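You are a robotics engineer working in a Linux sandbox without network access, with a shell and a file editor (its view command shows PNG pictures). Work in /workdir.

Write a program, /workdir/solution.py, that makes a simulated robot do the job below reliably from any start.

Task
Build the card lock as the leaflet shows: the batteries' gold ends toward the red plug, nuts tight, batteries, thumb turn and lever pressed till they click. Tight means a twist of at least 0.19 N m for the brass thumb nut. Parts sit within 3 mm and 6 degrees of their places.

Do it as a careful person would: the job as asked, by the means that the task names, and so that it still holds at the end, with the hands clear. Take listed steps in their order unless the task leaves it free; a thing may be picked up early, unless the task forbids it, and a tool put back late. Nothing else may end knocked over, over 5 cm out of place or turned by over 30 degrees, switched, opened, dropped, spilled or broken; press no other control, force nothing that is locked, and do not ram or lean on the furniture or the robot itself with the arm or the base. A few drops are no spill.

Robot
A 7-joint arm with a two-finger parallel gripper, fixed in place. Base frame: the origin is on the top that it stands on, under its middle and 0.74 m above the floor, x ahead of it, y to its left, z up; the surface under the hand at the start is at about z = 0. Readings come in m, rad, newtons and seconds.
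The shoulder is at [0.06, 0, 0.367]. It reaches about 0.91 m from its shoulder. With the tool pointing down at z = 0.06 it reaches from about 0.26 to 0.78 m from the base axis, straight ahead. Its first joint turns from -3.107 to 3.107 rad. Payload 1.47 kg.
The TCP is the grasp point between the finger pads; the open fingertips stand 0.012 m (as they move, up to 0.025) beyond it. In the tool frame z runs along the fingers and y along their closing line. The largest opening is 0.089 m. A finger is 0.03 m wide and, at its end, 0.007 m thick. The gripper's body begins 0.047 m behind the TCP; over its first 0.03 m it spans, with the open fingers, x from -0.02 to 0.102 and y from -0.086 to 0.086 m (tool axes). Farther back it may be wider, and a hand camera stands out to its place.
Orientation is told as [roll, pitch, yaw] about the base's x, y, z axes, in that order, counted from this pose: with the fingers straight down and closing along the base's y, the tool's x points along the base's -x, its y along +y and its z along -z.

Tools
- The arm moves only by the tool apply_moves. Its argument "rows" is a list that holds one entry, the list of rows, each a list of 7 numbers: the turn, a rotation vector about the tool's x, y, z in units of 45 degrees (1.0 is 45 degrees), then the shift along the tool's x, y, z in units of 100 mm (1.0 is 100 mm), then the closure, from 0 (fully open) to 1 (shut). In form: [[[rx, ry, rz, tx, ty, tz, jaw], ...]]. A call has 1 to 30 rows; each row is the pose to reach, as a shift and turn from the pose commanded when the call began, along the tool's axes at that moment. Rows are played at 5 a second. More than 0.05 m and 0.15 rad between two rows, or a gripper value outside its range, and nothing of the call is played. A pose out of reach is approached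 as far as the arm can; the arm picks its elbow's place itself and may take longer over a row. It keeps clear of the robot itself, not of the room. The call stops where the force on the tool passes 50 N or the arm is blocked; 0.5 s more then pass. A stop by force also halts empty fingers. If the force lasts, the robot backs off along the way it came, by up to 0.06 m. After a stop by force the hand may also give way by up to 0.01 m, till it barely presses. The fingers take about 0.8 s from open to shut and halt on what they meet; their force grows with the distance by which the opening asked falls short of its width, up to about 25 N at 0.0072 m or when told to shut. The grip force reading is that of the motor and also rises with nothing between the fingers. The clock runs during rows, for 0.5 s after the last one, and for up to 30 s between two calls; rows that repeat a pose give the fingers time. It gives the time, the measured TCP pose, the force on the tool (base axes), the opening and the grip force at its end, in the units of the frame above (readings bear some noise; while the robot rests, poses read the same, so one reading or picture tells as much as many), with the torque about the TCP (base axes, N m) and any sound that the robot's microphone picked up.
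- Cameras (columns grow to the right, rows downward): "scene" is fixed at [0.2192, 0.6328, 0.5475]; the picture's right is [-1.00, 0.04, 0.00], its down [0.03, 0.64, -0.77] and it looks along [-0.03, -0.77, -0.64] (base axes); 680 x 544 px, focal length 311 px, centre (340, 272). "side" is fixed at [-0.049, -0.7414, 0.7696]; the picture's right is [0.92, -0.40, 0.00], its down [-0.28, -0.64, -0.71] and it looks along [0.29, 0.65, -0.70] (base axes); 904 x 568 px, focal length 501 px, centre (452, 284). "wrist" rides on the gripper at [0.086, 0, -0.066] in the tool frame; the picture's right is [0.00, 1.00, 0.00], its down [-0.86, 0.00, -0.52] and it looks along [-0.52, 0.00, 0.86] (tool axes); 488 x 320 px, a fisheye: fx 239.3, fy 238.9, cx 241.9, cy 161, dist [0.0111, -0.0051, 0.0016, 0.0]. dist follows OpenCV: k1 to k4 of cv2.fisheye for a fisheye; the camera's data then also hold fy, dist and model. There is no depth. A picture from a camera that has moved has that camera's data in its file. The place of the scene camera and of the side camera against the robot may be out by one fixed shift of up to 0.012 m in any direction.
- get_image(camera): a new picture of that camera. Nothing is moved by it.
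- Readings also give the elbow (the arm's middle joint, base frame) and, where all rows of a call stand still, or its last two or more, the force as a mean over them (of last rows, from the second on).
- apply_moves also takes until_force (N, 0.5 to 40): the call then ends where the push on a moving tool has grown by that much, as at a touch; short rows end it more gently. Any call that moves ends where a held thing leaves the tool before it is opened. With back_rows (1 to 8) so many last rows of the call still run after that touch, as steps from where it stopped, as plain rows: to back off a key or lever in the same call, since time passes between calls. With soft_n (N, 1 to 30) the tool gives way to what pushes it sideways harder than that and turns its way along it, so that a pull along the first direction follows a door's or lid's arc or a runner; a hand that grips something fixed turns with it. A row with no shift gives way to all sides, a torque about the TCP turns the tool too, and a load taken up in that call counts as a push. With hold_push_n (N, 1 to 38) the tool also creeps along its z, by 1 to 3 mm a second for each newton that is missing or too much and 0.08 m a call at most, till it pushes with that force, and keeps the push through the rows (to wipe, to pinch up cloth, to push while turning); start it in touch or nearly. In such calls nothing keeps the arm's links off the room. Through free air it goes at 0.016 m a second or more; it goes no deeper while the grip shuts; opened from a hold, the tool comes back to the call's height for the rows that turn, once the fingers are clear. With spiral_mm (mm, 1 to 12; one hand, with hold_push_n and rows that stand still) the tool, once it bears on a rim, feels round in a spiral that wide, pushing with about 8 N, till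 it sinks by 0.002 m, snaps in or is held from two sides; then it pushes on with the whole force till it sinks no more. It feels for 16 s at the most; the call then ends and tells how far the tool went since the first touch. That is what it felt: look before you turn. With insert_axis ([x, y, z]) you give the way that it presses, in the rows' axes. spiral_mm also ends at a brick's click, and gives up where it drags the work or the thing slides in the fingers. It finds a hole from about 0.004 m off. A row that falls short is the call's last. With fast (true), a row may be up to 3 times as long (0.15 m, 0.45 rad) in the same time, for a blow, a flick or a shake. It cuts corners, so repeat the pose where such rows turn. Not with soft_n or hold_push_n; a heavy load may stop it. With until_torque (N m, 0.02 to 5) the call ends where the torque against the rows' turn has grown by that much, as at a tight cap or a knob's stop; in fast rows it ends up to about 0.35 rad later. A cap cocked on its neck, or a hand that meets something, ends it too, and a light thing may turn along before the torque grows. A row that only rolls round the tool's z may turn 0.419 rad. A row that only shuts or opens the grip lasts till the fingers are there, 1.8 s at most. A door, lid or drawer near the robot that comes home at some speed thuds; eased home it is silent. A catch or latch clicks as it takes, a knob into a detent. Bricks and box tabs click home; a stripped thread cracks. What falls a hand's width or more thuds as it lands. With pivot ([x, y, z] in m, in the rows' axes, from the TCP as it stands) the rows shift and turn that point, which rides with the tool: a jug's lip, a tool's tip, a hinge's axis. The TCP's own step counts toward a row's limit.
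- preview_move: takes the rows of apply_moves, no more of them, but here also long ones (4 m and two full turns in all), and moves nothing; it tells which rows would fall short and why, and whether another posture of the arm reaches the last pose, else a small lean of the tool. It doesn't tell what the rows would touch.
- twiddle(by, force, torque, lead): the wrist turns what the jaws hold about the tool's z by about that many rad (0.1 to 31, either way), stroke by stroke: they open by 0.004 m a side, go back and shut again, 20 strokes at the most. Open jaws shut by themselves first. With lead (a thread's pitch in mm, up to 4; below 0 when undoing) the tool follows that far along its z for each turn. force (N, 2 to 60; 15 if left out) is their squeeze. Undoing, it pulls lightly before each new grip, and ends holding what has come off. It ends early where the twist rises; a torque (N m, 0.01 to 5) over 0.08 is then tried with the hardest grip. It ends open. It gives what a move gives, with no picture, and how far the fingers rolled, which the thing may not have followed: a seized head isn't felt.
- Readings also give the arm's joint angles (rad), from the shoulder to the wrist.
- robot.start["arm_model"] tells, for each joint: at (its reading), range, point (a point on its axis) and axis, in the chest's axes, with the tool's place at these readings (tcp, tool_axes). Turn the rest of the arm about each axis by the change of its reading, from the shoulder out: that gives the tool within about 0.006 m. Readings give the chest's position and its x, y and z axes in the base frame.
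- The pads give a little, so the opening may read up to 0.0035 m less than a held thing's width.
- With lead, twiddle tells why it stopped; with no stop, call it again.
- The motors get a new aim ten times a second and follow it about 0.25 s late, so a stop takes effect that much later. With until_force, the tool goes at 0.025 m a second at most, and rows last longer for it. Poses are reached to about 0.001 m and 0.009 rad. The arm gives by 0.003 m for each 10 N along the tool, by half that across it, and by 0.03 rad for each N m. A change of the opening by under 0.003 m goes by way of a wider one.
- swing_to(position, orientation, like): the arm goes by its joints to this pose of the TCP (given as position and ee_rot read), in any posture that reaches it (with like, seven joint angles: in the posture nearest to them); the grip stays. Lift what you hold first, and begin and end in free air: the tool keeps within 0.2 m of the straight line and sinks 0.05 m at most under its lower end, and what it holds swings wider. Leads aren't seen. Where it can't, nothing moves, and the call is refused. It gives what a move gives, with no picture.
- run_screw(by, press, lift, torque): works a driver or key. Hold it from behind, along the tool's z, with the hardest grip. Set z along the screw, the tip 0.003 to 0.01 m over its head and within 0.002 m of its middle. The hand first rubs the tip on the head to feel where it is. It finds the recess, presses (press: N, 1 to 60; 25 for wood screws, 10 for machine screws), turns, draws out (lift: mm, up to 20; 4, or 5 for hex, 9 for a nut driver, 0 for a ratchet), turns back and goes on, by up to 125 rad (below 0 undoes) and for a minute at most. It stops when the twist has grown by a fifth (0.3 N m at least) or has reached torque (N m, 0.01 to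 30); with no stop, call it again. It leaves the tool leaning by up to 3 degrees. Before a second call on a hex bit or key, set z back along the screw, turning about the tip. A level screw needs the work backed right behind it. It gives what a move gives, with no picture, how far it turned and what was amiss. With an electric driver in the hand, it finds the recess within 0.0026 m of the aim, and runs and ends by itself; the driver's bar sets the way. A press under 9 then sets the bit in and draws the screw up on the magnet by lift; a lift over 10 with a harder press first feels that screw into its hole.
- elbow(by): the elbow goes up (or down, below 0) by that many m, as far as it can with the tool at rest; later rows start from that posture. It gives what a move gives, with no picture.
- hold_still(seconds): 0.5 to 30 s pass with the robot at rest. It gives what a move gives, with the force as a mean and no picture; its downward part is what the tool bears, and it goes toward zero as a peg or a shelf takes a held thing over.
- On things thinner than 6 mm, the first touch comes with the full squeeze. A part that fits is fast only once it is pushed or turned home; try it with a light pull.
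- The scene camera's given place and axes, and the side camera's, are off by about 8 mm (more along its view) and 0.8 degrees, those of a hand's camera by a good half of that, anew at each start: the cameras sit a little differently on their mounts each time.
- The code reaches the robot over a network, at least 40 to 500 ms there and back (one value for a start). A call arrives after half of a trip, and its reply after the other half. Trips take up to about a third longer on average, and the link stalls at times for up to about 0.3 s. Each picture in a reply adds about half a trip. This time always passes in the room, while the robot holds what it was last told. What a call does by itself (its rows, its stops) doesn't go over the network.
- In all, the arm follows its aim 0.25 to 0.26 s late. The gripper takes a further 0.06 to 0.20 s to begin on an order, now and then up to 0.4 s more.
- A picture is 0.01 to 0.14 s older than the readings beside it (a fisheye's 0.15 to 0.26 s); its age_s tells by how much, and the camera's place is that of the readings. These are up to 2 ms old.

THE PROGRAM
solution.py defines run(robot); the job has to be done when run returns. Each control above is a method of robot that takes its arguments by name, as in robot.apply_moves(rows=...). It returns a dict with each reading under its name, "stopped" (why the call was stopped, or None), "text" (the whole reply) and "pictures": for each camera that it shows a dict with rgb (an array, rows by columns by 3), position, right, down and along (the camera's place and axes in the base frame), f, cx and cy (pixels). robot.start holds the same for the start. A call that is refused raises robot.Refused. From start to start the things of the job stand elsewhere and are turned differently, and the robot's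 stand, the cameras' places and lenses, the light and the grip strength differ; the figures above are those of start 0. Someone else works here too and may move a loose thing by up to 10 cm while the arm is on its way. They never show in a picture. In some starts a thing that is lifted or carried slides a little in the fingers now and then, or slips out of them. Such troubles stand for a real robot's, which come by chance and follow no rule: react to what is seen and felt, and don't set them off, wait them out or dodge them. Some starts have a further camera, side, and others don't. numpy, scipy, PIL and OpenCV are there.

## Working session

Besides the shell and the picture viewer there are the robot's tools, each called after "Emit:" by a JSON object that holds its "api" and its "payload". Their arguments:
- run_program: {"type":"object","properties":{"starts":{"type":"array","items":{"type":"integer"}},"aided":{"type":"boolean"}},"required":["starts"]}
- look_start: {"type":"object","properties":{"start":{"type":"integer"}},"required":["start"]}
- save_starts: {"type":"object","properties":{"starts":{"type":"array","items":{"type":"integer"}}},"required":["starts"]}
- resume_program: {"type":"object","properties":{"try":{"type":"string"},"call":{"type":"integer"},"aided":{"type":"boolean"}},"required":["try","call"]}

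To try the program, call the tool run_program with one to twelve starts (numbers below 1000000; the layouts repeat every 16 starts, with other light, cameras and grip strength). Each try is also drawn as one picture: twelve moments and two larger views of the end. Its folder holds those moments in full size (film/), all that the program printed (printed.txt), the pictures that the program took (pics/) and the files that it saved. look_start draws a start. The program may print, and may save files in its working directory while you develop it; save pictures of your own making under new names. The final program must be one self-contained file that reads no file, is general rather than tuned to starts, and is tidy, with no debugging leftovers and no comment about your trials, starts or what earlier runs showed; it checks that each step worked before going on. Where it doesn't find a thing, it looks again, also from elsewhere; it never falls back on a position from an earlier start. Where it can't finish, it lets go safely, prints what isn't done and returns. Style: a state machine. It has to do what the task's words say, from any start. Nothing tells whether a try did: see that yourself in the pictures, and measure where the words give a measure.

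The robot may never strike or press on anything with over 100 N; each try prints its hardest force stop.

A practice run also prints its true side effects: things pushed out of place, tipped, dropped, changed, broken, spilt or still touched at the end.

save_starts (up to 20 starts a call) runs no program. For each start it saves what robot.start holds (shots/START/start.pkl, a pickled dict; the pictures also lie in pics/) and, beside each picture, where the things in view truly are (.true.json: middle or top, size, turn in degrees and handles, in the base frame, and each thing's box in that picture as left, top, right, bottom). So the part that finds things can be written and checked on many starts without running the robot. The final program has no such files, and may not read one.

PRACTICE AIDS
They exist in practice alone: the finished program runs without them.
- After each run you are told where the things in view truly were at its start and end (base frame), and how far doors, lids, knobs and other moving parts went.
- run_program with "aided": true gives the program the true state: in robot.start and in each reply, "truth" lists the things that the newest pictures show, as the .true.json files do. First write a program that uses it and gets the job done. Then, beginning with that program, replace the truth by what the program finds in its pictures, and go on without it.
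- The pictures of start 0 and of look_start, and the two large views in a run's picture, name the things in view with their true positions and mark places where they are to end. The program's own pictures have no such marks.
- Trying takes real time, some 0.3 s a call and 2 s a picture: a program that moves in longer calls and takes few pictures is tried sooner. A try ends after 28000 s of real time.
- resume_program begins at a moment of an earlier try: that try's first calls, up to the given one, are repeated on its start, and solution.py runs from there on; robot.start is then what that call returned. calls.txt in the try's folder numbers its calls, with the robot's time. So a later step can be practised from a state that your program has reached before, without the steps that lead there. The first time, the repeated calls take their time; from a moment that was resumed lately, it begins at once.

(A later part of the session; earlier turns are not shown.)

```bash
cd /workdir; cat dev/p0_head.py dev/p1_shapes.py dev/p1_parts.py
```

```text
"""Builds the card lock: a state machine that finds, fetches, fits and checks each part in the leaflet's order."""
import itertools
import re
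from collections import namedtuple
from functools import cached_property

import cv2
import numpy as np
from scipy import ndimage
from scipy.sparse.csgraph import dijkstra
from scipy.spatial.transform import Rotation

MM = 1e-3
PI = np.pi
UP = np.array([0.0, 0.0, 1.0])


# ---------------------------------------------------------------- poses (4 x 4 matrices)

def pose(shift=(0, 0, 0), turn=(0, 0, 0)):
    """The pose with this origin and this rotation vector."""
    T = np.eye(4)
    T[:3, :3] = cv2.Rodrigues(np.array(turn, float))[0]
    T[:3, 3] = shift
    return T


def flat(x, y, z=0.0, yaw=0.0):
    return pose((x, y, z), (0, 0, yaw))


def inverse(T):
    out = np.eye(4)
    out[:3, :3] = T[:3, :3].T
    out[:3, 3] = -T[:3, :3].T @ T[:3, 3]
    return out


def carry(T, points):
    return np.asarray(points) @ T[:3, :3].T + T[:3, 3]


def shifted(T, by):
    out = T.copy()
    out[:3, 3] += by
    return out


def turn_of(T):
    return Rotation.from_matrix(T[:3, :3]).as_rotvec()


def yaw_of(T):
    return np.arctan2(T[1, 0], T[0, 0])


def wrap(angle, period=2 * PI):
    return (angle + period / 2) % period - period / 2


def norm(vectors):
    return np.linalg.norm(vectors, axis=-1)


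FINGERS_DOWN = np.diag([-1.0, 1.0, -1.0, 1.0])


def tool_pose(reading):
    T = np.eye(4)
    T[:3, :3] = Rotation.from_euler("xyz", reading["ee_rot"]).as_matrix()
    T[:3, 3] = reading["position"]
    return T @ FINGERS_DOWN


def angles_of(T):
    return Rotation.from_matrix((T @ FINGERS_DOWN)[:3, :3]).as_euler("xyz")


# ---------------------------------------------------------------- shapes

CUBE = np.array(list(itertools.product((-1, 0, 1), repeat=3)))


class Solid:
    """A box, or a cylinder about its own z. `edges` names those that show in a picture: top, sides, bottom."""

    def __init__(self, T, half, is_round=False, paint=None, edges=""):
        self.T, self.back, self.half = T, inverse(T), np.array(half, float)
        self.is_round, self.paint, self.edges = is_round, paint, edges

    def placed(self, T):
        return Solid(T @ self.T, self.half, self.is_round, self.paint, self.edges)

    def distance(self, points):
        """Signed distances from its surface."""
        p = abs(carry(self.back, points))
        if self.is_round:
            d = np.stack([norm(p[..., :2]), p[..., 2]], -1) - self.half[1:]
        else:
            d = p - self.half
        return norm(np.maximum(d, 0)) + np.minimum(d.max(-1), 0)

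    def entry(self, eye, points, shrink=0.0):
        """How far along the way from the eye to each point (1 at the point) it is entered; inf where it is missed."""
        half = self.half - shrink
        start = carry(self.back, eye)
        way = carry(self.back, points) - start + 1e-12
        a, b = (-half - start) / way, (half - start) / way
        near, far = np.minimum(a, b).max(-1), np.maximum(a, b).min(-1)
        if self.is_round:
            square = (way[..., :2] ** 2).sum(-1)
            middle = -(way[..., :2] @ start[:2]) / square
            reach = middle ** 2 - (start[:2] @ start[:2] - half[0] ** 2) / square
            root = np.sqrt(np.maximum(reach, 0))
            near, far = np.maximum(near, middle - root), np.minimum(far, middle + root)
        return np.where((near < far) & (far > 0) & (half.min() > 0), near, np.inf)

    def outline(self, eye, spacing):
        """Points on the edges named, as seen from the eye, and the edges' directions there."""
        hx, hy, hz = self.half
        ex, ey, _ = carry(self.back, eye)

        def spread(half):
            count = int(np.clip(2 * half / spacing, 1, 40))
            return ((np.arange(count) + 1) / (count + 1) * 2 - 1) * half

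        rows = []
        for z in [hz] * ("t" in self.edges) + [-hz] * ("b" in self.edges):
            if self.is_round:
                angles = np.linspace(0, 2 * PI, max(8, int(2 * PI * hx / spacing)), endpoint=False)
                rows += [(hx * c, hx * s, z, -s, c, 0) for c, s in zip(np.cos(angles), np.sin(angles))]
            else:
                rows += [(x, y, z, 1, 0, 0) for y in (-hy, hy) for x in spread(hx)]
                rows += [(x, y, z, 0, 1, 0) for x in (-hx, hx) for y in spread(hy)]
        if "s" in self.edges:
            if self.is_round:
                angles = np.arctan2(ey, ex) + np.array([-1, 1]) * np.arccos(min(1, hx / np.hypot(ex, ey)))
                corners = zip(hx * np.cos(angles), hx * np.sin(angles))
            else:
                corners = [(i * hx, j * hy) for i in (-1, 1) for j in (-1, 1) if (i * ex > hx) != (j * ey > hy)]
            rows += [(x, y, z, 0, 0, 1) for x, y in corners for z in spread(hz)]
        rows = np.array(rows).reshape(-1, 6)
        return carry(self.T, rows[:, :3]), rows[:, 3:] @ self.T[:3, :3].T


def box(x, y, length, width, bottom, top, paint=None, edges=""):
    """An upright box; this and the next two take millimetres."""
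    half = np.array([length, width, top - bottom]) * MM / 2
    return Solid(flat(x * MM, y * MM, (bottom + top) * MM / 2), half, False, paint, edges)


def drum(x, y, diameter, bottom, top, paint=None, edges=""):
    half = np.array([diameter, diameter, top - bottom]) * MM / 2
    return Solid(flat(x * MM, y * MM, (bottom + top) * MM / 2), half, True, paint, edges)


def rod(begin, end, diameter, paint=None, edges=""):
    begin, end = np.array(begin) * MM, np.array(end) * MM
    length = norm(end - begin)
    turn = np.cross(UP, end - begin)
    T = pose((begin + end) / 2, turn / norm(turn) * np.arccos((end - begin)[2] / length))
    return Solid(T, (diameter * MM / 2, diameter * MM / 2, length / 2), True, paint, edges)


def placed(solids, T):
    return [solid.placed(T) for solid in solids]


def clearance(balls, solids):
    """The least gap between the solids and each set of balls (rows of x, y, z, radius)."""
    gap = np.full(balls.shape[:-2], 1.0)
    low, high = balls.reshape(-1, 4).min(0), balls.reshape(-1, 4).max(0)
    for solid in solids:
        outside = np.maximum(low[:3] - solid.T[:3, 3], solid.T[:3, 3] - high[:3]).clip(0)
        if norm(outside) < norm(solid.half) + high[3] + 0.05:
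            gap = np.minimum(gap, (solid.distance(balls[..., :3]) - balls[..., 3]).min(-1))
    return gap


def hidden(points, eye, solids, shrink=0.3 * MM, depth=1.0):
    """Whether a solid lies on the way from the eye to each point, or on `depth` times that way."""
    covered = np.zeros(points.shape[:-1], bool)
    ways = (points - eye) / norm(points - eye)[..., None]
    for solid in solids:
        centre, size = solid.T[:3, 3] - eye, norm(solid.half - shrink)
        near = ways @ centre > np.sqrt(centre @ centre - size ** 2) if norm(centre) > size else ~covered
        if near.any():
            covered[near] |= solid.entry(eye, points[near], shrink) < depth
    return covered


# ---------------------------------------------------------------- the things of the job
# Each kind is drawn in its own frame, in mm, with z = 0 at its underside. Once fitted, a part's axes are the lock's:
# x runs from the battery end to the hub end, y to the side that the lever points to.

# Where the fingers take a part. At yaw 0 they close along its y; tips is their height and gap their room on each side.
# A grip that isn't exact only serves to bring the part to a better place; skew is how far askew it may be taken for that.
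Grip = namedtuple("Grip", "x y yaw width tips gap cost skew exact", defaults=(6, 0.0, 0.0, True))


class Kind:
    """A sort of thing: what it looks like, the room it takes, how often its shape repeats in a turn, its grips.
    Its twins are the other poses in which it has much the same colours."""

    def __init__(self, name, looks, hull, repeats=1, grips=(), count=1, twins=()):
        self.name, self.looks, self.hull, self.repeats, self.grips, self.count = name, looks, hull, repeats, grips, count
        self.twins = [np.eye(4), *twins]
        self.corners = np.vstack([carry(solid.T, CUBE * solid.half) for solid in looks])
        self.radius, self.height = norm(self.corners[:, :2]).max(), self.corners[:, 2].max()
        self.is_round = looks[0].is_round and repeats > 2


class Thing:
    """Something in the room; grade tells how good the best view of it was, trust how well it matched there."""

    def __init__(self, kind, T, grade=np.inf, trust=1.0):
        self.kind, self.T, self.grade, self.trust = kind, T, grade, trust
        self.area, self.match, self.visits = 0.0, 0.0, 0

    @property
    def is_sure(self):
        return self.trust > 1.3 - 0.06 * self.visits and self.grade > 2.2

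    def looks(self):
        return placed(self.kind.looks, self.T)

    def hull(self):
        return placed(self.kind.hull, self.T)


def pair(size):
    return (-size, size)


def all_round(width, tips):
    return [Grip(0, 0, yaw, width, tips) for yaw in np.arange(12) * PI / 12]


STANDOFFS = ((-3, -17), (-3, 17), (19, 17))
BASE = Kind(
    "lock base",
    [box(0, 0, 360, 100, 0, 45, "wood"), box(0, 0, 312.5, 60.8, 45, 47.5, "plate", "t"),
     drum(100, 0, 22.1, 47, 58.4, "hub", "t"), box(100, 0, 8.1, 8.1, 58.4, 58.4, "dark", "t"), box(50, 0, 7, 4, 47, 86)]
    + [drum(x, 0, 9.6, 47, 70.5) for x in pair(143)] + [drum(x, 0, 5.8, 70.5, 89) for x in pair(143)],
    [box(0, 0, 360, 100, 0, 45), box(0, 0, 410, 30, 0, 6), box(0, 0, 312, 60, 45, 47), drum(100, 0, 22, 47, 58),
     box(50, 0, 7, 4, 47, 86), box(50, 0, 33, 27, 47, 52)]
    + [drum(x, 0, 9.6, 47, 70.5) for x in pair(143)] + [drum(x, 0, 5.8, 70.5, 89) for x in pair(143)]
    + [drum(x, y, 3, 47, 59) for x, y in STANDOFFS] + [drum(x, 0, 4, 47, 56) for x in (-116, -60)])
LEAFLET_SLOPE = np.arctan2(265, 193)
LEAFLET = Kind(
    "leaflet", [Solid(pose(turn=(LEAFLET_SLOPE, 0, 0)) @ flat(0, 0.164, -0.001), (0.21, 0.164, 0.001), False, "paper")],
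    [Solid(pose(turn=(LEAFLET_SLOPE, 0, 0)) @ flat(0, 0.164, -0.004), (0.222, 0.167, 0.008)),
     box(0, 130, 440, 220, 0, 25), box(0, 175, 440, 140, 0, 140)])
TRAY = Kind(
    "tray", [box(0, 0, 134, 71, 0, 4, "pine", "t")],
    [box(0, 0, 134, 71, 0, 4)] + [box(x, y, 7, 3, 4, 7) for x in pair(22.5) + pair(59) for y in pair(13.7) + pair(31)], 2)
BLOCK = Kind(
    "spindle's block",
    [box(0, 0, 35.7, 35.7, 0, 18, "pine", "ts"), box(0, 0, 8, 8, 18, 50)],
    [box(0, 0, 36, 36, 0, 19), box(0, 0, 8, 8, 0, 50)], 4)
MOTOR = Kind(
    "motor unit",
    [box(0, 0, 25.8, 41.6, 0, 18, "white", "ts"), drum(0, 0, 9, 18, 18, "dark", "t")]
    + [drum(0, y, 10, 18, 18.7, "steel", "t") for y in pair(13.5)],
    [box(0, 0, 26, 42, 0, 18.5)], 2, [Grip(0, 0, 0, 41.6, 5, skew=0.25), Grip(0, 0, PI / 2, 26, 7.5, 6, 0.2, 0.4)])
SPINDLE = Kind(
    "spindle", [box(0, 0, 8, 8, 0, 44, "steel", "s"), box(0, 0, 5, 5, 44, 46, "steel")], [box(0, 0, 8, 8, 0, 46)], 4,
    [Grip(0, 0, yaw, 8, 24, 10) for yaw in (0, PI / 2)])
CAM = Kind(
    "cam", [drum(0, 0, 31.8, 0, 11, "brass", "ts"), box(0, 0, 8.6, 8.6, 11, 11, "dark", "t")],
    [drum(0, 0, 32, 0, 11)], 4, all_round(31.8, 2.5), twins=[flat(0, 0, 0, k * PI / 12) for k in range(1, 6)])
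BOARD = Kind(
    "reader board",
    [box(0, 0, 34, 46.4, 0, 1.4, "green", "t"), box(0, 0, 16, 18, 1.6, 14, "steel", "t"),
     box(10, -17, 10, 8, 1.6, 7, "white", "t")] + [drum(x - 8, y, 4.5, 1.6, 1.6, None, "t") for x, y in STANDOFFS],
    [box(0, 0, 34, 46, 0, 2), box(0, 0, 16, 18, 0, 14), box(10, -17, 10, 8, 0, 7)], 1,
    [Grip(0, 0, PI / 2, 16, 8.5), Grip(0, 0, 0, 18, 8.5, 6, 0.1)])
HOLDER = Kind(
    "battery holder",
    [box(0, 0, 111.4, 52.3, 0, 2.8, "black", "t"), box(49.8, 0, 5.8, 8.2, 3, 15.6, "red", "t")]
    + [box(x, 0, 2, 52.3, 3, 17, "black", "t") for x in pair(54.7)]
    + [box(x, y, 5.5, 3, 3, 12, "black") for x in (-45, -9, 9, 45) for y in (-24, -6, 6, 24)],
    [box(0, 0, 112, 52, 0, 3), box(0, 0, 23.5, 52, 0, 13)] + [box(x, 0, 14, 52, 0, 16.6) for x in pair(49)], 1,
    [Grip(0, 0, 0, 52, 1.5), Grip(0, 0, PI / 2, 23.5, 4.5, 5, 0.3, exact=False)])
BATTERY = Kind(
    "battery", [rod((-24.7, 0, 7), (9.7, 0, 7), 13.6, "blue", "sbt"), rod((9.7, 0, 7), (23.4, 0, 7), 13.6, "brass", "st")],
    [rod((-25, 0, 7), (25, 0, 7), 14)], 1,
    [Grip(0, 0, 0, 14, 4.5, skew=0.7), Grip(0, 0, 0, 14, 4.5, 3, 0.5, 0.4)]
    + [Grip(x, 0, 0, 14, 3, 3, 0.6, 0.3, False) for x in pair(20)], 4)
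COVER = Kind(
    "cover",
    [box(0, 0, 312, 60, 0, 27, "grey", "t"), box(-60, 0, 89, 43.5, 27, 27, "label", "t"),
     drum(50, 0, 8.6, 27, 27, "dark", "t"), drum(100, 0, 12.5, 27, 27, "dark", "t")]
    + [drum(x, 0, 6.2, 27, 27, "dark", "t") for x in pair(143)],
    [box(0, 0, 312, 60, 0, 27)], 1, [Grip(x, 0, 0, 60, 9, 5, abs(x) / 40) for x in (0, -15, 15)])
NUT = Kind(
    "nut", [drum(0, 0, 24.6, 0, 13.6, "brass", "ts"), drum(0, 0, 5.8, 13.6, 13.6, "dark", "t")],
    [drum(0, 0, 24.5, 0, 14)], 24, all_round(24.5, 3), 2)
THUMB_TURN = Kind(
    "thumb turn", [drum(0, 0, 21.7, 0, 15.5, "steel", "ts"), box(0, 0, 9.4, 30, 15.5, 27, "steel", "t")],
    [drum(0, 0, 22, 0, 15.5), box(0, 0, 9, 32, 15.5, 28.5)], 2, [Grip(0, 0, PI / 2, 9, 16.5, 8)])
LEVER = Kind(
    "lever",
    [drum(0, 0, 24, 0, 38, "steel", "s"), drum(0, 0, 21, 38, 39.7, "steel", "t"),
     rod((0, 12, 30), (0, 100, 30), 15.8, "steel", "s"), drum(0, 105, 15, 0, 33, "steel")],
    [drum(0, 0, 24, 0, 40), rod((0, 0, 30), (0, 113, 30), 16), drum(0, 105, 16, 0, 32)], 1,
    [Grip(0, y, PI / 2, 16, 21, 8, abs(y - 40) / 40) for y in (40, 32, 55)], twins=[flat(0, 0.101, 0, PI), flat(0, 0.004), flat(0, -0.004)])

# The leaflet's steps: a part, its seat on the lock, how far above the seat it first meets the lock (rise) and comes to
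# rest (rest), and how it is made fast from there.
Step = namedtuple("Step", "kind seat rise rest fastening", defaults=(0.0, None))
STEPS = ([Step(MOTOR, flat(0.05, 0, 0.047), 0.039), Step(SPINDLE, flat(0.1, 0, 0.047), 0.011),
          Step(CAM, flat(0.1, 0, 0.058), 0.035), Step(BOARD, flat(0.008, 0, 0.052), 0.008),
          Step(HOLDER, flat(-0.074, 0, 0.047), 0.009)]
         + [Step(BATTERY, flat(-0.074 + x, y, 0.0507), 0.0135, 0.0047, "click") for x in pair(0.027) for y in pair(0.015)]
         + [Step(COVER, flat(0, 0, 0.047), 0.046)]
         + [Step(NUT, flat(x, 0, 0.074), 0.0155, 0.0065, "thread") for x in pair(0.143)]
         + [Step(THUMB_TURN, flat(0.05, 0, 0.074), 0.014, 0.001, "click"),
            Step(LEVER, flat(0.1, 0, 0.074), 0.019, 0.001, "click")])
```

```bash
cd /workdir; cat dev/p3_plan.py dev/p4_arm.py dev/dbg.py dev/build.sh
```

```text
# ---------------------------------------------------------------- choosing a grasp

BACK_OFF = 0.06
TABLE_TOP = box(0, 0, 4000, 4000, -100, 0)
Grasp = namedtuple("Grasp", "hold width opening cost")  # hold is the tool's pose in the part's frame
Plan = namedtuple("Plan", "cost thing grasp entry")  # entry is the posture from which the hand goes in


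def grasp_from(grip, flip, lean=0.0, shift=0.0, skew=0.0):
    """The grip, leaning about the closing line with the fingers' lowest corner a little past the part's middle."""
    corner = np.sign(lean) * 0.016
    lowest = np.sign(lean) * max(0.002, 0.016 - 0.02 * abs(lean)) + shift
    hold = (flat(grip.x * MM, grip.y * MM, grip.tips * MM, grip.yaw + flip + skew) @ pose((lowest, 0, 0), (0, lean, 0))
            @ flat(-corner, 0, fingertip(grip.width * MM)) @ FINGERS_DOWN)
    opening = grip.width / np.cos(skew) + (32 + 2 * abs(shift) / MM) * np.tan(abs(skew)) + 2 * grip.gap
    cost = grip.cost + 2 * abs(lean) + 2 * abs(skew) + 80 * abs(shift)
    return Grasp(hold, grip.width * MM, min(WIDEST, opening * MM), cost)


def exact_grasps(kind):
    """The upright grasps, with which a part can be fitted."""
    found = [grasp_from(grip, flip) for grip in kind.grips if grip.exact for flip in (0, PI)]
    return sorted(found, key=lambda grasp: grasp.cost)


def rough_grasps(kind, rng):
    """Many grasps that are good enough to bring a part to a better place."""
    found = [grasp_from(grip, flip, lean) for grip in kind.grips for flip in (0, PI)
             for lean in np.linspace(-0.8, 0.8, 9)]
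    for _ in range(2500):
        grip = kind.grips[rng.integers(len(kind.grips))]
        lean, shift, skew = rng.uniform(-1, 1, 3) * (1.1, 0.012 if grip.skew else 0.003, grip.skew)
        found.append(grasp_from(grip, PI * rng.integers(2), lean, shift, skew))
    return sorted(found, key=lambda grasp: grasp.cost)


def part_balls(kind, hold):
    """A held part as balls, in the tool's frame."""
    rows = []
    for solid in placed(kind.hull, inverse(hold)):
        size = max(solid.half.min(), 0.004)
        ticks = [np.linspace(-1, 1, int(np.ceil(half / size - 1.01)) + 1) * max(half - size, 0) for half in solid.half]
        rows += [(*centre, size * 1.15) for centre in carry(solid.T, list(itertools.product(*ticks)))]
    return np.array(rows)


def backed_off(T, distance=BACK_OFF):
    return T @ flat(0, 0, -distance)


def way_in(T, entry, width, solids, shunned, near=None):
    """The posture at `entry` from which a straight move reaches T, and its cost; None if that way isn't clear."""
    balls = hand_balls(width)
    stack = np.array([shifted(T, (entry[:3, 3] - T[:3, 3]) * share) for share in (0, 0.15, 0.4, 0.7, 1)])
    own = clearance(balls_at(stack, balls), STAND).min()
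    if own < 0.004:
        return None, np.inf
    fingers = clearance(balls_at(stack, balls[:-len(BODY_BALLS)]), solids).min()
    body = clearance(balls_at(stack, BODY_BALLS), solids + [TABLE_TOP]).min()
    if fingers < 0.0005 or body < 0.006:
        return None, np.inf
    space = Space(balls, solids + [TABLE_TOP], shunned)
    q, cost = space.posture(T, near, 0.15)
    if q is None:
        return None, np.inf
    first, _ = space.posture(entry, q, margin=0.008)
    if first is None or abs(first - q)[[1, 3, 4, 5]].max() > 0.8:
        return None, np.inf
    return first, cost + 200 * max(0, 0.004 - fingers) + 30 * max(0, 0.02 - body) + 100 * max(0, 0.015 - own)


def source_kind(step):
    return BLOCK if step.kind is SPINDLE else step.kind


def seats_of(step, lock):
    return [lock @ step.seat @ flat(0, 0, 0, 2 * PI * k / step.kind.repeats) for k in range(step.kind.repeats)]


def nearest_twin(kind, T, near):
    """Of the poses that look just like T, the one closest to `near`."""
    period = 2 * PI / kind.repeats
    return T @ flat(0, 0, 0, wrap(yaw_of(T) - yaw_of(near), period) - (yaw_of(T) - yaw_of(near)))


def is_near(kind, T, near):
    """Whether a grasp planned for one pose will do for the other."""
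    turn = wrap(yaw_of(nearest_twin(kind, T, near)) - yaw_of(near))
    return norm((T - near)[:2, 3]) < 0.005 and (kind.is_round or abs(turn) < 0.3)


def centred(kind, held, grasp):
    """A part's pose in the hand once the pads have pushed it to their middle and, if it has flats, squared it."""
    meant = inverse(grasp.hold)
    out = held.copy() if kind is CAM else pose(held[:3, 3], turn_of(meant))
    out[1, 3] = meant[1, 3]
    return out


def azimuth_of(point):
    return np.arctan2(point[1] - SHOULDER[1], point[0] - SHOULDER[0])


def spots_in_reach():
    """A grid of the places on the table where a part could be fetched."""
    spots = level_grid(SHOULDER, 0.005, 0.025, 32).reshape(-1, 3)
    return spots[(norm(spots - SHOULDER) < 0.88) & (spots[:, 0] > -0.2) & (STAND[1].distance(spots) > 0.005)]


# ---------------------------------------------------------------- driving the arm

class Setback(Exception):
    """A move or a check didn't work out."""


class OutOfReach(Setback):
    """The arm couldn't follow a straight move from its present posture."""


class Arm:
    """The robot's controls in terms of poses. `aim` is the pose commanded, `at` the pose measured."""

    def __init__(self, robot):
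        self.robot, self.jaw, self.has_clicked = robot, 0.0, False
        self.note(robot.start)
        self.aim = self.at.copy()

    def note(self, reply):
        self.at, self.q = tool_pose(reply), np.array(reply["joint angles"])
        self.width, self.force = reply["grip_width"], np.array(reply["ft_force"])
        self.stopped = reply["stopped"] or ""
        self.fell_short = any("out of reach" in name for name in reply)
        for sound in re.findall("snap|click|pop", str(reply.get("heard"))):
            self.has_clicked = sound != "pop"

    def call(self, control, **arguments):
        self.note(getattr(self.robot, control)(**arguments))
        if self.stopped or self.fell_short:
            self.aim = self.at.copy()
        if "left the tool" in self.stopped:
            raise Setback("the part slipped out of the fingers")
        if self.fell_short:
            raise OutOfReach("a pose was out of reach")

    def move(self, T, step=0.015, rest=1, **options):
        """Goes straight to the pose; tells whether it got there without a stop."""
        way = inverse(self.aim) @ T
        turn, shift = turn_of(way), way[:3, 3]
        count = max(1, int(np.ceil(max(norm(shift) / step, norm(turn) / 0.1))))
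        done = min(count, 30 - rest)
        rows = [[*(turn * k / count / (PI / 4)).tolist(), *(shift * k / count / 0.1).tolist(), self.jaw]
                for k in range(1, done + 1)]
        self.call("apply_moves", rows=[rows + rows[-1:] * rest], **options)
        if self.stopped:
            return False
        self.aim = self.aim @ pose(shift * done / count, turn * done / count)
        return done == count or self.move(T, step, rest, **options)

    def must_move(self, T, **options):
        if not self.move(T, **options):
            raise Setback(f"the hand was stopped: {self.stopped}")

    def rise(self, height, **options):
        self.must_move(shifted(self.aim, UP * height), **options)

    def push(self, T, force, step=0.0015):
        """Goes toward the pose until the push has grown to this force, and then stops leaning."""
        if self.move(T, step, until_force=force) and norm((self.aim - self.at)[:3, 3]) > 0.002:
            self.move(self.at)

    def feel(self, radius):
        """Bears down lightly and feels round for the hole."""
        self.move(self.aim, rest=5, hold_push_n=9.0, spiral_mm=radius / MM, insert_axis=(-self.aim[2, :3]).tolist())
        self.aim = self.at.copy()

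    def corrected(self, T, gain=0.8):
        """The pose to command for T, given how far the hand now lies off its aim."""
        off = inverse(self.at) @ self.aim
        return T @ pose(gain * off[:3, 3].clip(-0.003, 0.003), gain * turn_of(off).clip(-0.02, 0.02))

    def swing(self, q):
        """Goes to a posture close by; tells whether the robot agreed to."""
        T = links(q[None])[3][0]
        try:
            self.call("swing_to", position=T[:3, 3].tolist(), orientation=angles_of(T).tolist(), like=q.tolist())
        except self.robot.Refused:
            return False
        if self.stopped:
            raise Setback(f"the arm was stopped: {self.stopped}")
        self.aim = T
        return True

    def open_to(self, width):
        jaw = float(np.clip(1 - width / WIDEST, 0, 1))
        if jaw != self.jaw:
            self.jaw = jaw
            self.move(self.aim)

    def screw(self, torque):
        """Turns what is between the fingers for a while; tells whether the twist has reached the torque."""
        self.call("twiddle", by=31.0, force=15.0, torque=torque, lead=1.0)
        self.aim, self.jaw = self.at.copy(), 1 - self.width / WIDEST
        return "torque asked for" in self.stopped

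    def picture(self):
        self.call("hold_still", seconds=0.5)
        return self.robot.get_image(camera="wrist")["pictures"]["wrist"]["rgb"]


import os as _os, io as _io
_log=open('log.txt','w')
def _say(*a): print(*a,file=_log,flush=True)
_STD={'stopped','text','time','position','ee_rot','ft_force','wrist_torque','grip_width','grip_force','joint angles','elbow',"joints allow a turn about the tool's z of",'chest position','chest axes','truth','pictures','mean force','stops so far'}
_NAMES={'square spindle':SPINDLE,'brass cam':CAM,'motor unit':MOTOR,'reader board':BOARD,'battery holder':HOLDER,'lock cover':COVER,'blue battery':BATTERY,'brass thumb nut':NUT,'thumb turn':THUMB_TURN,'lever handle':LEVER}
_G={k:v for k,v in globals().items() if isinstance(v,Kind) or (isinstance(v,type) and v.__module__==Job.__module__)}
_G.update({f'step{i}':s for i,s in enumerate(STEPS)})
_IDS={id(v):k for k,v in _G.items()}
class _P(_pickle.Pickler):
    def persistent_id(s,o): return _IDS.get(id(o))
class _U(_pickle.Unpickler):
    def persistent_load(s,k): return _G[k]
def _snapshot(job,n,name):
    d={k:v for k,v in job.__dict__.items() if k not in('arm','camera','views','before') and not callable(v)}; d['before']=[(q,None) for q,_ in job.before]; d['_after']=getattr(job.after_take,'__name__',None)
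    _os.makedirs('snap',exist_ok=True)
    with open(f'snap/{n}_{name}.pkl','wb') as f: _P(f).dump((d,job.camera.mount,job.camera.table_tone,job.arm.aim,job.arm.jaw))
def run(robot):
    robot=Logged(robot); first=None
    if robot.start['time']>0:
        src,n,first=open('/workdir/dev/resume.txt').read().split()
        start=_pickle.load(open(f'/workdir/runs/{src}/calls.pkl','rb'))[2]
        if 'pictures' not in start or not start['pictures']: start=_pickle.load(open(f'/workdir/runs/{src}/origin.pkl','rb'))
        _pickle.dump(start,open('origin.pkl','wb'))
        now=robot.start; robot.start=start; job=Job(robot)
        d,job.camera.mount,job.camera.table_tone,job.arm.aim,job.arm.jaw=_U(open(f'/workdir/runs/{src}/snap/{n}_{first}.pkl','rb')).load()
        job.__dict__.update(d); robot.n=int(n); job.arm.call('hold_still',seconds=0.5)
    else: job=Job(robot)
    note=job.arm.note; cur=['']; clock=[0]; t0=_time.time()
    def noted(reply):
        note(reply); a=job.arm; clock[0]=reply['time']
        if cur[0]=='align' and job.held is not None and reply.get('truth'):
            P=a.at@job.held; c=[t for t in reply['truth'] if _NAMES.get(t['name']) is job.part.kind]
            if c: t=min(c,key=lambda t:norm(P[:2,3]-t['centre'][:2])); _say('    inhand',(a.at[:3,:3].T@(np.r_[t['centre'][:2],t['foot_top_z'][0]]-carry(P,(0,0.0505*(job.part.kind is LEVER),0)))*1e3).round(1),'tilt',t['tilt'])
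        extra={k:v for k,v in reply.items() if k not in _STD and not k.startswith('stopped in')}
        if cur[0] in _VERBOSE or a.stopped or extra:
            s=f'    #{robot.n} t{reply["time"]:.0f} z{a.at[2,3]*1e3:.1f} F{a.force.round()} w{a.width*1e3:.1f}'
            if job.target is not None and job.held is not None:
                D=inverse(job.target)@a.at@job.held; s+=f' d{(D[:3,3]*1e3).round(1)} r{(turn_of(D)*1e3).round()}'
            st=a.stopped or ''
            _say(s,'TOUCH' if 'by as much as was asked' in st else st[:150],extra or '')
    job.arm.note=noted
    def wrap_state(name):
        f=getattr(job,name)
        def g(*a,**k):
            cur[0]=name; kind=job.todo[0].kind.name if job.todo else ''; robot.tag=(name,kind,len(job.todo))
            if clock[0]>_LIMIT+(robot.start['time'] if first else 0): print('TIME CAP'); return None
            _say(f'#{robot.n}',name,kind,f't{clock[0]:.0f} r{_time.time()-t0:.0f}'); _snapshot(job,robot.n,name)
            _pickle.dump(('state',{},dict(mount=job.camera.mount,tone=job.camera.table_tone,base=job.scene.base and job.scene.base.T,held=job.held,target=job.target,part=job.part and job.part.T,grasp=job.grasp and tuple(job.grasp),things=[(t.kind.name,t.T,t.grade,t.trust) for t in job.scene.things]),robot.tag,0),robot.f)
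            try:
                if name=='recover' and job.held is not None and job.arm.width<job.grasp.width-0.005: _gather(job,robot)
                return f(*a,**k)
            except Setback as e: _say('  SETBACK',e); raise
        g.__name__=name; setattr(job,name,g)
    for name in _STATES: wrap_state(name)
    if first: job.after_take=getattr(job,job._after or 'bring'); job.find_lock=getattr(job,first)
    if _os.path.exists('/workdir/dev/exp.py') and first: exec(open('/workdir/dev/exp.py').read(),{**globals(),**locals()}); return
    job.run()
_STATES='find_lock calibrate survey start_afresh choose approach take set_down bring align insert centre tighten release press verify record recover finish'.split()
_LIMIT=2100
_VERBOSE=('insert','centre','release','press','tighten')

def _gather(job,robot):
    kind=job.part.kind; at=job.arm.at[:3,3].copy(); held,job.held=job.held,None; tag=robot.tag
    job.arm.open_to(WIDEST); job.arm.move(backed_off(job.arm.aim,0.04))
    robot.tag=('after',)+tag[1:]; seen=[]
    for q,_ in job.before:
        if job.travel(q): job.view(); seen+=[t for t in robot.truth or [] if _NAMES.get(t['name']) is kind]
    job.look_at(at*[1,1,0],0.3); seen+=[t for t in robot.truth or [] if _NAMES.get(t['name']) is kind]
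    known=[t.T[:2,3] for t in job.scene.everything() if t.kind is kind]
    seen=[t for t in seen if all(norm(k-t['centre'][:2])>0.006 for k in known)]
    if seen:
        t=min(seen,key=lambda t:norm(at[:2]-t['centre'][:2])); robot.tag=('close',)+tag[1:]
        _say('    LIES',kind.name,'tcp',(carry(inverse(job.scene.base.T),at)*1e3).round(),'at',(carry(inverse(job.scene.base.T),t['centre'])*1e3).round(),'tilt',t['tilt'],t['foot_top_z'])
        for k in range(3): job.look_at(np.array(t['centre']),0.19,azimuth_of(t['centre'])+PI+k*2.1+np.array([0,.5,-.5]),[0.1,0.3,-0.15])
    else: _say('    LIES nowhere',kind.name)
    job.held=held; robot.tag=tag
cd /workdir/dev
cat p0_head.py p1_shapes.py p1_parts.py p3_kin.py p2_view.py p2_fit.py p2_find.py p2_scene.py p3_plan.py p4_arm.py p5_job.py > /workdir/dev/final.py
if [ "$1" = final ]; then cp final.py ../solution.py; else cat final.py logw.py dbg.py > ../solution.py; fi
python3 -c "import ast;ast.parse(open('/workdir/solution.py').read())"
```

```bash
cd /workdir; cat dev/p2_view.py dev/p2_fit.py dev/p2_find.py
```

```text
# ---------------------------------------------------------------- the hand camera

class Camera:
    """The fisheye on the hand. Its place on the tool is refined on the lock base."""

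    def __init__(self, reading):
        picture = reading["pictures"]["wrist"]
        place = np.eye(4)
        axes = np.array([picture["right"], picture["down"], picture["along"]]).T
        place[:3, :3], place[:3, 3] = Rotation.from_matrix(axes).as_matrix(), picture["position"]
        self.mount = inverse(tool_pose(reading)) @ place
        self.focal = np.array([picture["f"], picture["fy"]])
        self.centre = np.array([picture["cx"], picture["cy"]]) - 0.5
        self.dist = np.append(np.array(picture["dist"])[::-1], 1)
        self.size = np.array(picture["rgb"].shape[1::-1])
        pixels = np.stack(np.meshgrid(*map(np.arange, self.size)), -1)
        offsets = (pixels - self.centre) / self.focal
        angle = norm(offsets)
        for _ in range(4):
            angle = norm(offsets) / np.polyval(self.dist, angle ** 2)
        self.rays = np.dstack([offsets * (np.sin(angle) / (norm(offsets) + 1e-9))[..., None], np.cos(angle)])
        self.table_tone = None
        self.field = (angle < 1.0) & (pixels > 2).all(-1) & (pixels < self.size - [3, 24]).all(-1)

    def project(self, points):
        """Pixels of points that are given in the camera's frame."""
        aside = norm(points[..., :2]) + 1e-12
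        angle = np.arctan2(aside, points[..., 2])
        scale = angle * np.polyval(self.dist, np.minimum(angle, 1.4) ** 2) / aside
        return points[..., :2] * scale[..., None] * self.focal + self.centre

    def free_field(self, width):
        """The pixels that show the room and not the fingers."""
        pad, tip = width / 2 / MM, fingertip(width) / MM
        mask = self.field.astype(np.uint8)
        for side in (-1, 1):
            for half, inner, outer, front, back in ((16.5, 0, 8, 0, 20), (16.5, 0, 13, 14, 45), (20, -8, 42, 42, 70)):
                corners = itertools.product(pair(half), side * (pad + np.array([inner - 0.5, outer])),
                                            (tip - front + 0.5, tip - back))
                pixels = self.project(carry(inverse(self.mount), np.array(list(corners)) * MM))
                cv2.fillConvexPoly(mask, cv2.convexHull(pixels.round().astype(np.int32)), 0)
        return cv2.erode(mask, np.ones((5, 5), np.uint8)) > 0


def sample(image, pixels, method=cv2.INTER_LINEAR):
    """The image's values at these pixels, interpolated."""
    shape = pixels.shape[:-1]
    count = int(np.prod(shape))
    grid = np.zeros((count // 4096 + 1, 4096 if count > 4096 else max(count, 1), 2), np.float32)
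    grid.reshape(-1, 2)[:count] = pixels.reshape(-1, 2)
    values = cv2.remap(image, grid, None, method, borderMode=cv2.BORDER_REPLICATE)
    return values.reshape((-1,) + image.shape[2:])[:count].reshape(shape + image.shape[2:])


class View:
    """One picture of the hand camera, with the pose of the tool."""

    def __init__(self, camera, rgb, tool, width):
        self.camera, self.rgb, self.tool = camera, rgb, tool
        self.free = camera.free_field(width)
        self.soft = cv2.GaussianBlur(np.sqrt(rgb.astype(np.float32)), (0, 0), 0.6)
        logs = np.log(cv2.GaussianBlur(rgb.astype(np.float32), (0, 0), 0.8) + 6)
        self.tones = np.dstack([logs[..., 0] - logs[..., 1], logs[..., 2] - logs[..., 1], logs[..., 1]])

    @cached_property
    def colours(self):
        return colours_of(self.tones - self.camera.table_tone, self.free, self.rgb)

    @property
    def place(self):
        return self.tool @ self.camera.mount

    @property
    def eye(self):
        return self.place[:3, 3]

    def project(self, points):
        return self.camera.project(carry(inverse(self.place), points))

    def shows(self, pixels):
        column, row = np.moveaxis(np.clip(pixels.round(), 0, self.camera.size - 1).astype(int), -1, 0)
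        return self.free[row, column]

    def ground(self, height):
        """Where each pixel's ray meets the level plane at this height."""
        rays = self.camera.rays @ self.place[:3, :3].T
        return self.eye + rays * ((height - self.eye[2]) / np.minimum(rays[..., 2:], -0.02))


# ---------------------------------------------------------------- fitting a shape to the edges in pictures

ON_TABLE = (0.01, 0.01, 0, 0, 0, 0.3)  # how far a pose may be off: three shifts and three turns in its own frame
Fit = namedtuple("Fit", "T match count spread")  # match is the share of its `count` edge points that the pictures show


def edge_offsets(view, pixels, normals, reach):
    """How far along its normal the picture's edge lies from each pixel, and how plainly it shows (0 to 1)."""
    steps = np.arange(-reach - 1, reach + 1.01, 0.5)
    grid = (pixels[:, None, None] + steps[:, None, None] * normals[:, None, None]
            + np.array([[-1], [0], [1]]) * (normals[:, None, None, ::-1] * [1, -1]))
    profile = sample(view.soft, grid, cv2.INTER_CUBIC).mean(2)
    slope = norm(profile[:, 2:] - profile[:, :-2])
    inner = slope[:, 1:-1]
    peaks = inner * (inner >= slope[:, 2:]) * (inner > slope[:, :-2]) * np.exp(-(steps[2:-2] / reach) ** 2)
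    rows, best = np.arange(len(pixels)), peaks.argmax(1)
    before, top, after = (slope[rows, best + k] for k in range(3))
    between = 0.25 * ((before - after) / np.minimum(before - 2 * top + after, -1e-6)).clip(-2, 2)
    return steps[2:-2][best] + between, np.clip(top / 0.6, 0, 1) * (peaks.max(1) > 0.1)


def seen_edges(looks, T, view, others):
    """The shape's edge points that the view shows (in the shape's frame), their pixels and the normals there."""
    eye = carry(inverse(T), view.eye)
    outlines = [solid.outline(eye, 2.5 * norm(eye - solid.T[:3, 3]) / view.camera.focal[0]) for solid in looks]
    points, ways = (np.vstack(column) for column in zip(*outlines))
    pixels = view.project(carry(T, points))
    along = view.project(carry(T, points + ways * MM)) - pixels
    keep = view.shows(pixels) & (norm(along) > 0.2) & ~hidden(points, eye, looks)
    keep &= ~hidden(carry(T, points), view.eye, others)
    return points[keep], pixels[keep], along[keep, ::-1] * [1, -1] / norm(along[keep])[:, None]


def refine(looks, T, views, slack=ON_TABLE, reaches=(4, 3, 2, 2, 1.5), others=(), mount_slack=(0,) * 6):
    """Fits the pose, and with mount_slack the camera's place on the hand too, to the edges in the views."""
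    camera, slack = views[0].camera, np.r_[slack, mount_slack]
    free, moved = np.flatnonzero(slack), np.zeros(12)
    first, mount = T, camera.mount
    for reach in reaches:
        slopes, offsets, plain = [], [], []
        for view in views:
            points, pixels, normals = seen_edges(looks, T, view, others)
            if len(points):
                nudged = [view.camera.project(carry(inverse(view.place @ pose(d[6:9], d[9:])) @ T @ pose(d[:3], d[3:6]),
                                                    points)) for d in np.eye(12)[free] * 1e-5]
                slopes.append(((np.array(nudged) - pixels) * normals).sum(-1).T * 1e5 * slack[free])
                offset, shown = edge_offsets(view, pixels, normals, reach)
                offsets.append(offset)
                plain.append(shown)
        if not slopes:
            return Fit(T, 0.0, 0, slack[:6])
        slopes, offsets, plain = np.vstack(slopes), np.concatenate(offsets), np.concatenate(plain)
        misses = offsets
        for _ in range(5):
            weights = plain / (1 + (misses / (reach / 4)) ** 2) / (reach / 4) ** 2
            covariance = np.linalg.inv((slopes.T * weights) @ slopes + np.eye(len(free)))
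            step = covariance @ (slopes.T @ (weights * offsets) - moved[free] / slack[free])
            misses = offsets - slopes @ step
        moved[free] += step * slack[free]
        T, camera.mount = first @ pose(moved[:3], moved[3:6]), mount @ pose(moved[6:9], moved[9:])
    spread = np.zeros(12)
    spread[free] = np.sqrt(covariance.diagonal()) * slack[free]
    return Fit(T, float(np.mean(np.minimum(plain * 2.5, 1) / (1 + (misses / 0.75) ** 4))), len(misses), spread[:6])


# ---------------------------------------------------------------- finding things by their colours

# How much each colour in a picture speaks for or against each paint of a shape.
COLOURS = ("table", "shade", "grey", "black", "blue", "green", "red", "brass", "brown", "glare")
PAINTS = {"steel": (-0.4, 0.3, 1, -0.3, -1, -1, -1, -1, -0.3, 0.8),
          "white": (-0.7, 0, 1, -1, -1, -0.5, -1, -1, -1, 0.8),
          "grey": (-0.7, 0.1, 1, 0, -1, -1, -1, -1, -0.5, 0.8),
          "mirror": (0, 0.3, 0.4, 0, -1, -1, -1, -1, 0, 0.3),
          "plate": (-1, -0.5, 1, 0.8, 0, -1, -1, -1, -1, 0.5),
          "black": (-1, -0.2, 0.5, 1, -0.5, -0.5, 0, -1, -0.5, 0),
          "label": (-2, -1, -0.5, 2, -2, 2, -2, -2, -1, -0.5),
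          "dark": (-0.3, 0.5, 0, 1, -1, -1, -1, 0.3, 0.5, -0.5),
          "blue": (-0.7, -0.3, 0.1, 0.2, 1, -1, -1, -1, -1, 0),
          "green": (-0.7, -0.3, -0.2, 0, -1, 1, -1, -1, -1, 0),
          "red": (-1, -1, -1, -1, -1, -1, 8, -1, 0, -1),
          "brass": (-0.7, -0.1, -0.7, -0.3, -1, -1, -0.5, 1, 0.2, 0.8),
          "hub": (-2, -2, -4, -1, -4, -4, -4, 8, 0, 4),
          "wood": (-1, 0.1, -0.7, -0.3, -1, -1, 0, 0, 1, -1),
          "pine": (-0.7, 0, -0.7, -1, -1, -1, -1, 0, 1, -0.5)}
Sighting = namedtuple("Sighting", "T score share area")  # score is about 1 at best; share is how much of the thing shows


def ramp(values, low, high):
    return np.clip((values - low) / (high - low), 0, 1)


def table_tone(views):
    """The commonest warm tone in these pictures."""
    tones = np.vstack([view.tones[view.free] for view in views])
    tones = tones[(tones[:, 2] > np.percentile(tones[:, 2], 30)) & (tones[:, 0] - tones[:, 1] > 0.1)]
    apart = tones[::len(tones) // 300, None, :2] - tones[::len(tones) // 3000, :2]
    tone = tones[::len(tones) // 300][(norm(apart) < 0.03).sum(1).argmax()]
    return np.median(tones[norm(tones[:, :2] - tone[:2]) < 0.04], 0)


def colours_of(tones, free, rgb):
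    """Each pixel's shares of the COLOURS, from its tones as against the table's."""
    def smooth(image):
        small = cv2.resize(image, None, fx=1 / 8, fy=1 / 8, interpolation=cv2.INTER_AREA)
        return cv2.resize(cv2.GaussianBlur(small, (0, 0), 4), image.shape[::-1])

    red, blue, light = np.moveaxis(tones, -1, 0)
    plain = ((np.hypot(red, blue) < 0.05) & (light > -0.7) & free).astype(np.float32)
    red, blue, light = (tone - smooth(tone * plain) / (smooth(plain) + 0.01) for tone in (red, blue, light))
    cool = ramp(blue - red, 0.04, 0.13)
    claims = {"blue": ramp(blue - red, 0.5, 0.7) * ramp(blue, 0.2, 0.35),
              "green": ramp(-red, 0.17, 0.3), "red": ramp(red + 0.4 * blue, 0.25, 0.5),
              "brass": np.maximum(ramp(-blue, 0.27, 0.42), ramp(-blue, 0.03, 0.15) * ramp(light, 0.2, 0.35)),
              "glare": ramp(rgb[..., :2].min(-1).astype(np.float32), 222, 238) * ramp(light, 0.15, 0.3),
              "black": np.maximum(cool * ramp(-light, 0.6, 0.95), ramp(-light, 1.3, 1.7)), "grey": cool,
              "brown": ramp(red + 0.35 * blue, 0.025, 0.055), "shade": ramp(-light, 0.12, 0.3), "table": 1}
    left, shares = np.ones_like(red), {}
    for colour, claim in claims.items():
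        shares[colour] = left * claim
        left = left - shares[colour]
    return np.dstack([shares[colour] for colour in COLOURS]).astype(np.float32)


def painted(looks, eye, points):
    """The paint that the ray through each point meets first. Upright grey faces mirror the table."""
    paints, nearest = np.full(points.shape[:-1], "", "U6"), np.full(points.shape[:-1], np.inf)
    for k, solid in enumerate(looks):
        depth = solid.entry(eye, points, -0.01 * MM * (k + 1))
        front = depth < nearest
        paints[front], nearest[front] = solid.paint or "mirror", depth[front]
        if solid.paint in ("steel", "white", "grey") and solid.T[2, 2] > 0.99:
            heights = eye[2] + (points[..., 2] - eye[2]) * np.minimum(depth, 9)
            paints[front & (heights < solid.T[2, 3] + solid.half[2] - 2 * MM)] = "mirror"
    return paints


def level_grid(centre, height, cell, count):
    ticks = np.arange(-count, count + 1) * cell
    return np.dstack([*np.meshgrid(centre[0] + ticks, centre[1] + ticks), np.full((len(ticks),) * 2, height)])


def search(kind, view, near, reach, others=(), turn=PI, height=None):
    """The pose within `reach` and `turn` of `near` in which the kind's paints agree best with the picture."""
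    height = near[2, 3] + (0.7 * kind.height if height is None else height)
    slant = norm(view.eye[:2] - near[:2, 3]) / max(view.eye[2] - height, 0.03)
    size = kind.radius + min(0.7 * kind.height * (slant + 0.2), 0.5 * kind.radius + 0.01) + 0.004
    cell = max(size / (30 if turn > 1 else 70), reach / 25, 0.7 * norm(view.eye - near[:3, 3]) / view.camera.focal[0])
    count, spare = int(size / cell) + 2, int(np.ceil(reach / cell))
    window = level_grid(near[:2, 3], height, cell, count + spare)
    pixels = view.project(window)
    usable = view.shows(pixels) & ~hidden(window, view.eye, others, 0, 9)
    colours = sample(view.colours, pixels) * usable[..., None]
    votes = {paint: colours @ np.float32(row) for paint, row in PAINTS.items()}
    main = kind.looks[0].paint
    spill = -0.7 * colours @ np.float32(np.array(PAINTS[main]) == 1)
    grid = window[spare:len(window) - spare, spare:len(window) - spare]
    period = min(2 * turn, 2 * PI / kind.repeats)
    steps = 1 if kind.is_round else int(period * kind.radius / (3 * cell)) + 1
    best = (-np.inf, None)
    for yaw in (np.arange(steps) - (steps - 1) / 2) * period / steps:
        T = near @ flat(0, 0, 0, yaw)
        paints = painted(kind.looks, carry(inverse(T), view.eye), carry(inverse(T), grid))
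        body = (paints != "").astype(np.float32)
        wider = cv2.dilate(body, np.ones((5, 5)))
        total = cv2.matchTemplate(spill, wider - body, cv2.TM_CCORR)
        for paint in {solid.paint or "mirror" for solid in kind.looks} | {"mirror"}:
            total += cv2.matchTemplate(votes[paint], (paints == paint).astype(np.float32), cv2.TM_CCORR)
        if total.max() > best[0]:
            row, column = np.unravel_index(total.argmax(), total.shape)
            shown = usable[row:row + len(grid), column:column + len(grid)] * wider
            worth = (shown * body * np.where(paints == "mirror", 0.3, 1)).sum()
            best = (total.max(), Sighting(shifted(T, np.array([column - spare, row - spare, 0]) * cell),
                                          total.max() / max(worth, 1), shown.sum() / max(wider.sum(), 1), worth * cell ** 2))
    return best[1]


def blobs(view, colour, ground, mask):
    """The patches of a colour within the mask: the area, the middle and the reach of each on the table."""
    mask = (mask & (view.colours[..., COLOURS.index(colour)] > 0.5)).astype(np.uint8)
    labels, count = ndimage.label(cv2.morphologyEx(mask, cv2.MORPH_CLOSE, np.ones((3, 3))))
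    area = norm(ground - view.eye) ** 3 / view.eye[2] / view.camera.focal.prod()
    found = []
    for label, size in enumerate(ndimage.sum(area, labels, range(1, count + 1)), 1):
        if size > 20 * MM ** 2:
            inside = labels == label
            middle = np.average(ground[inside], 0, area[inside])
            found.append((size, middle, norm(ground[inside] - middle).max()))
    return found
```

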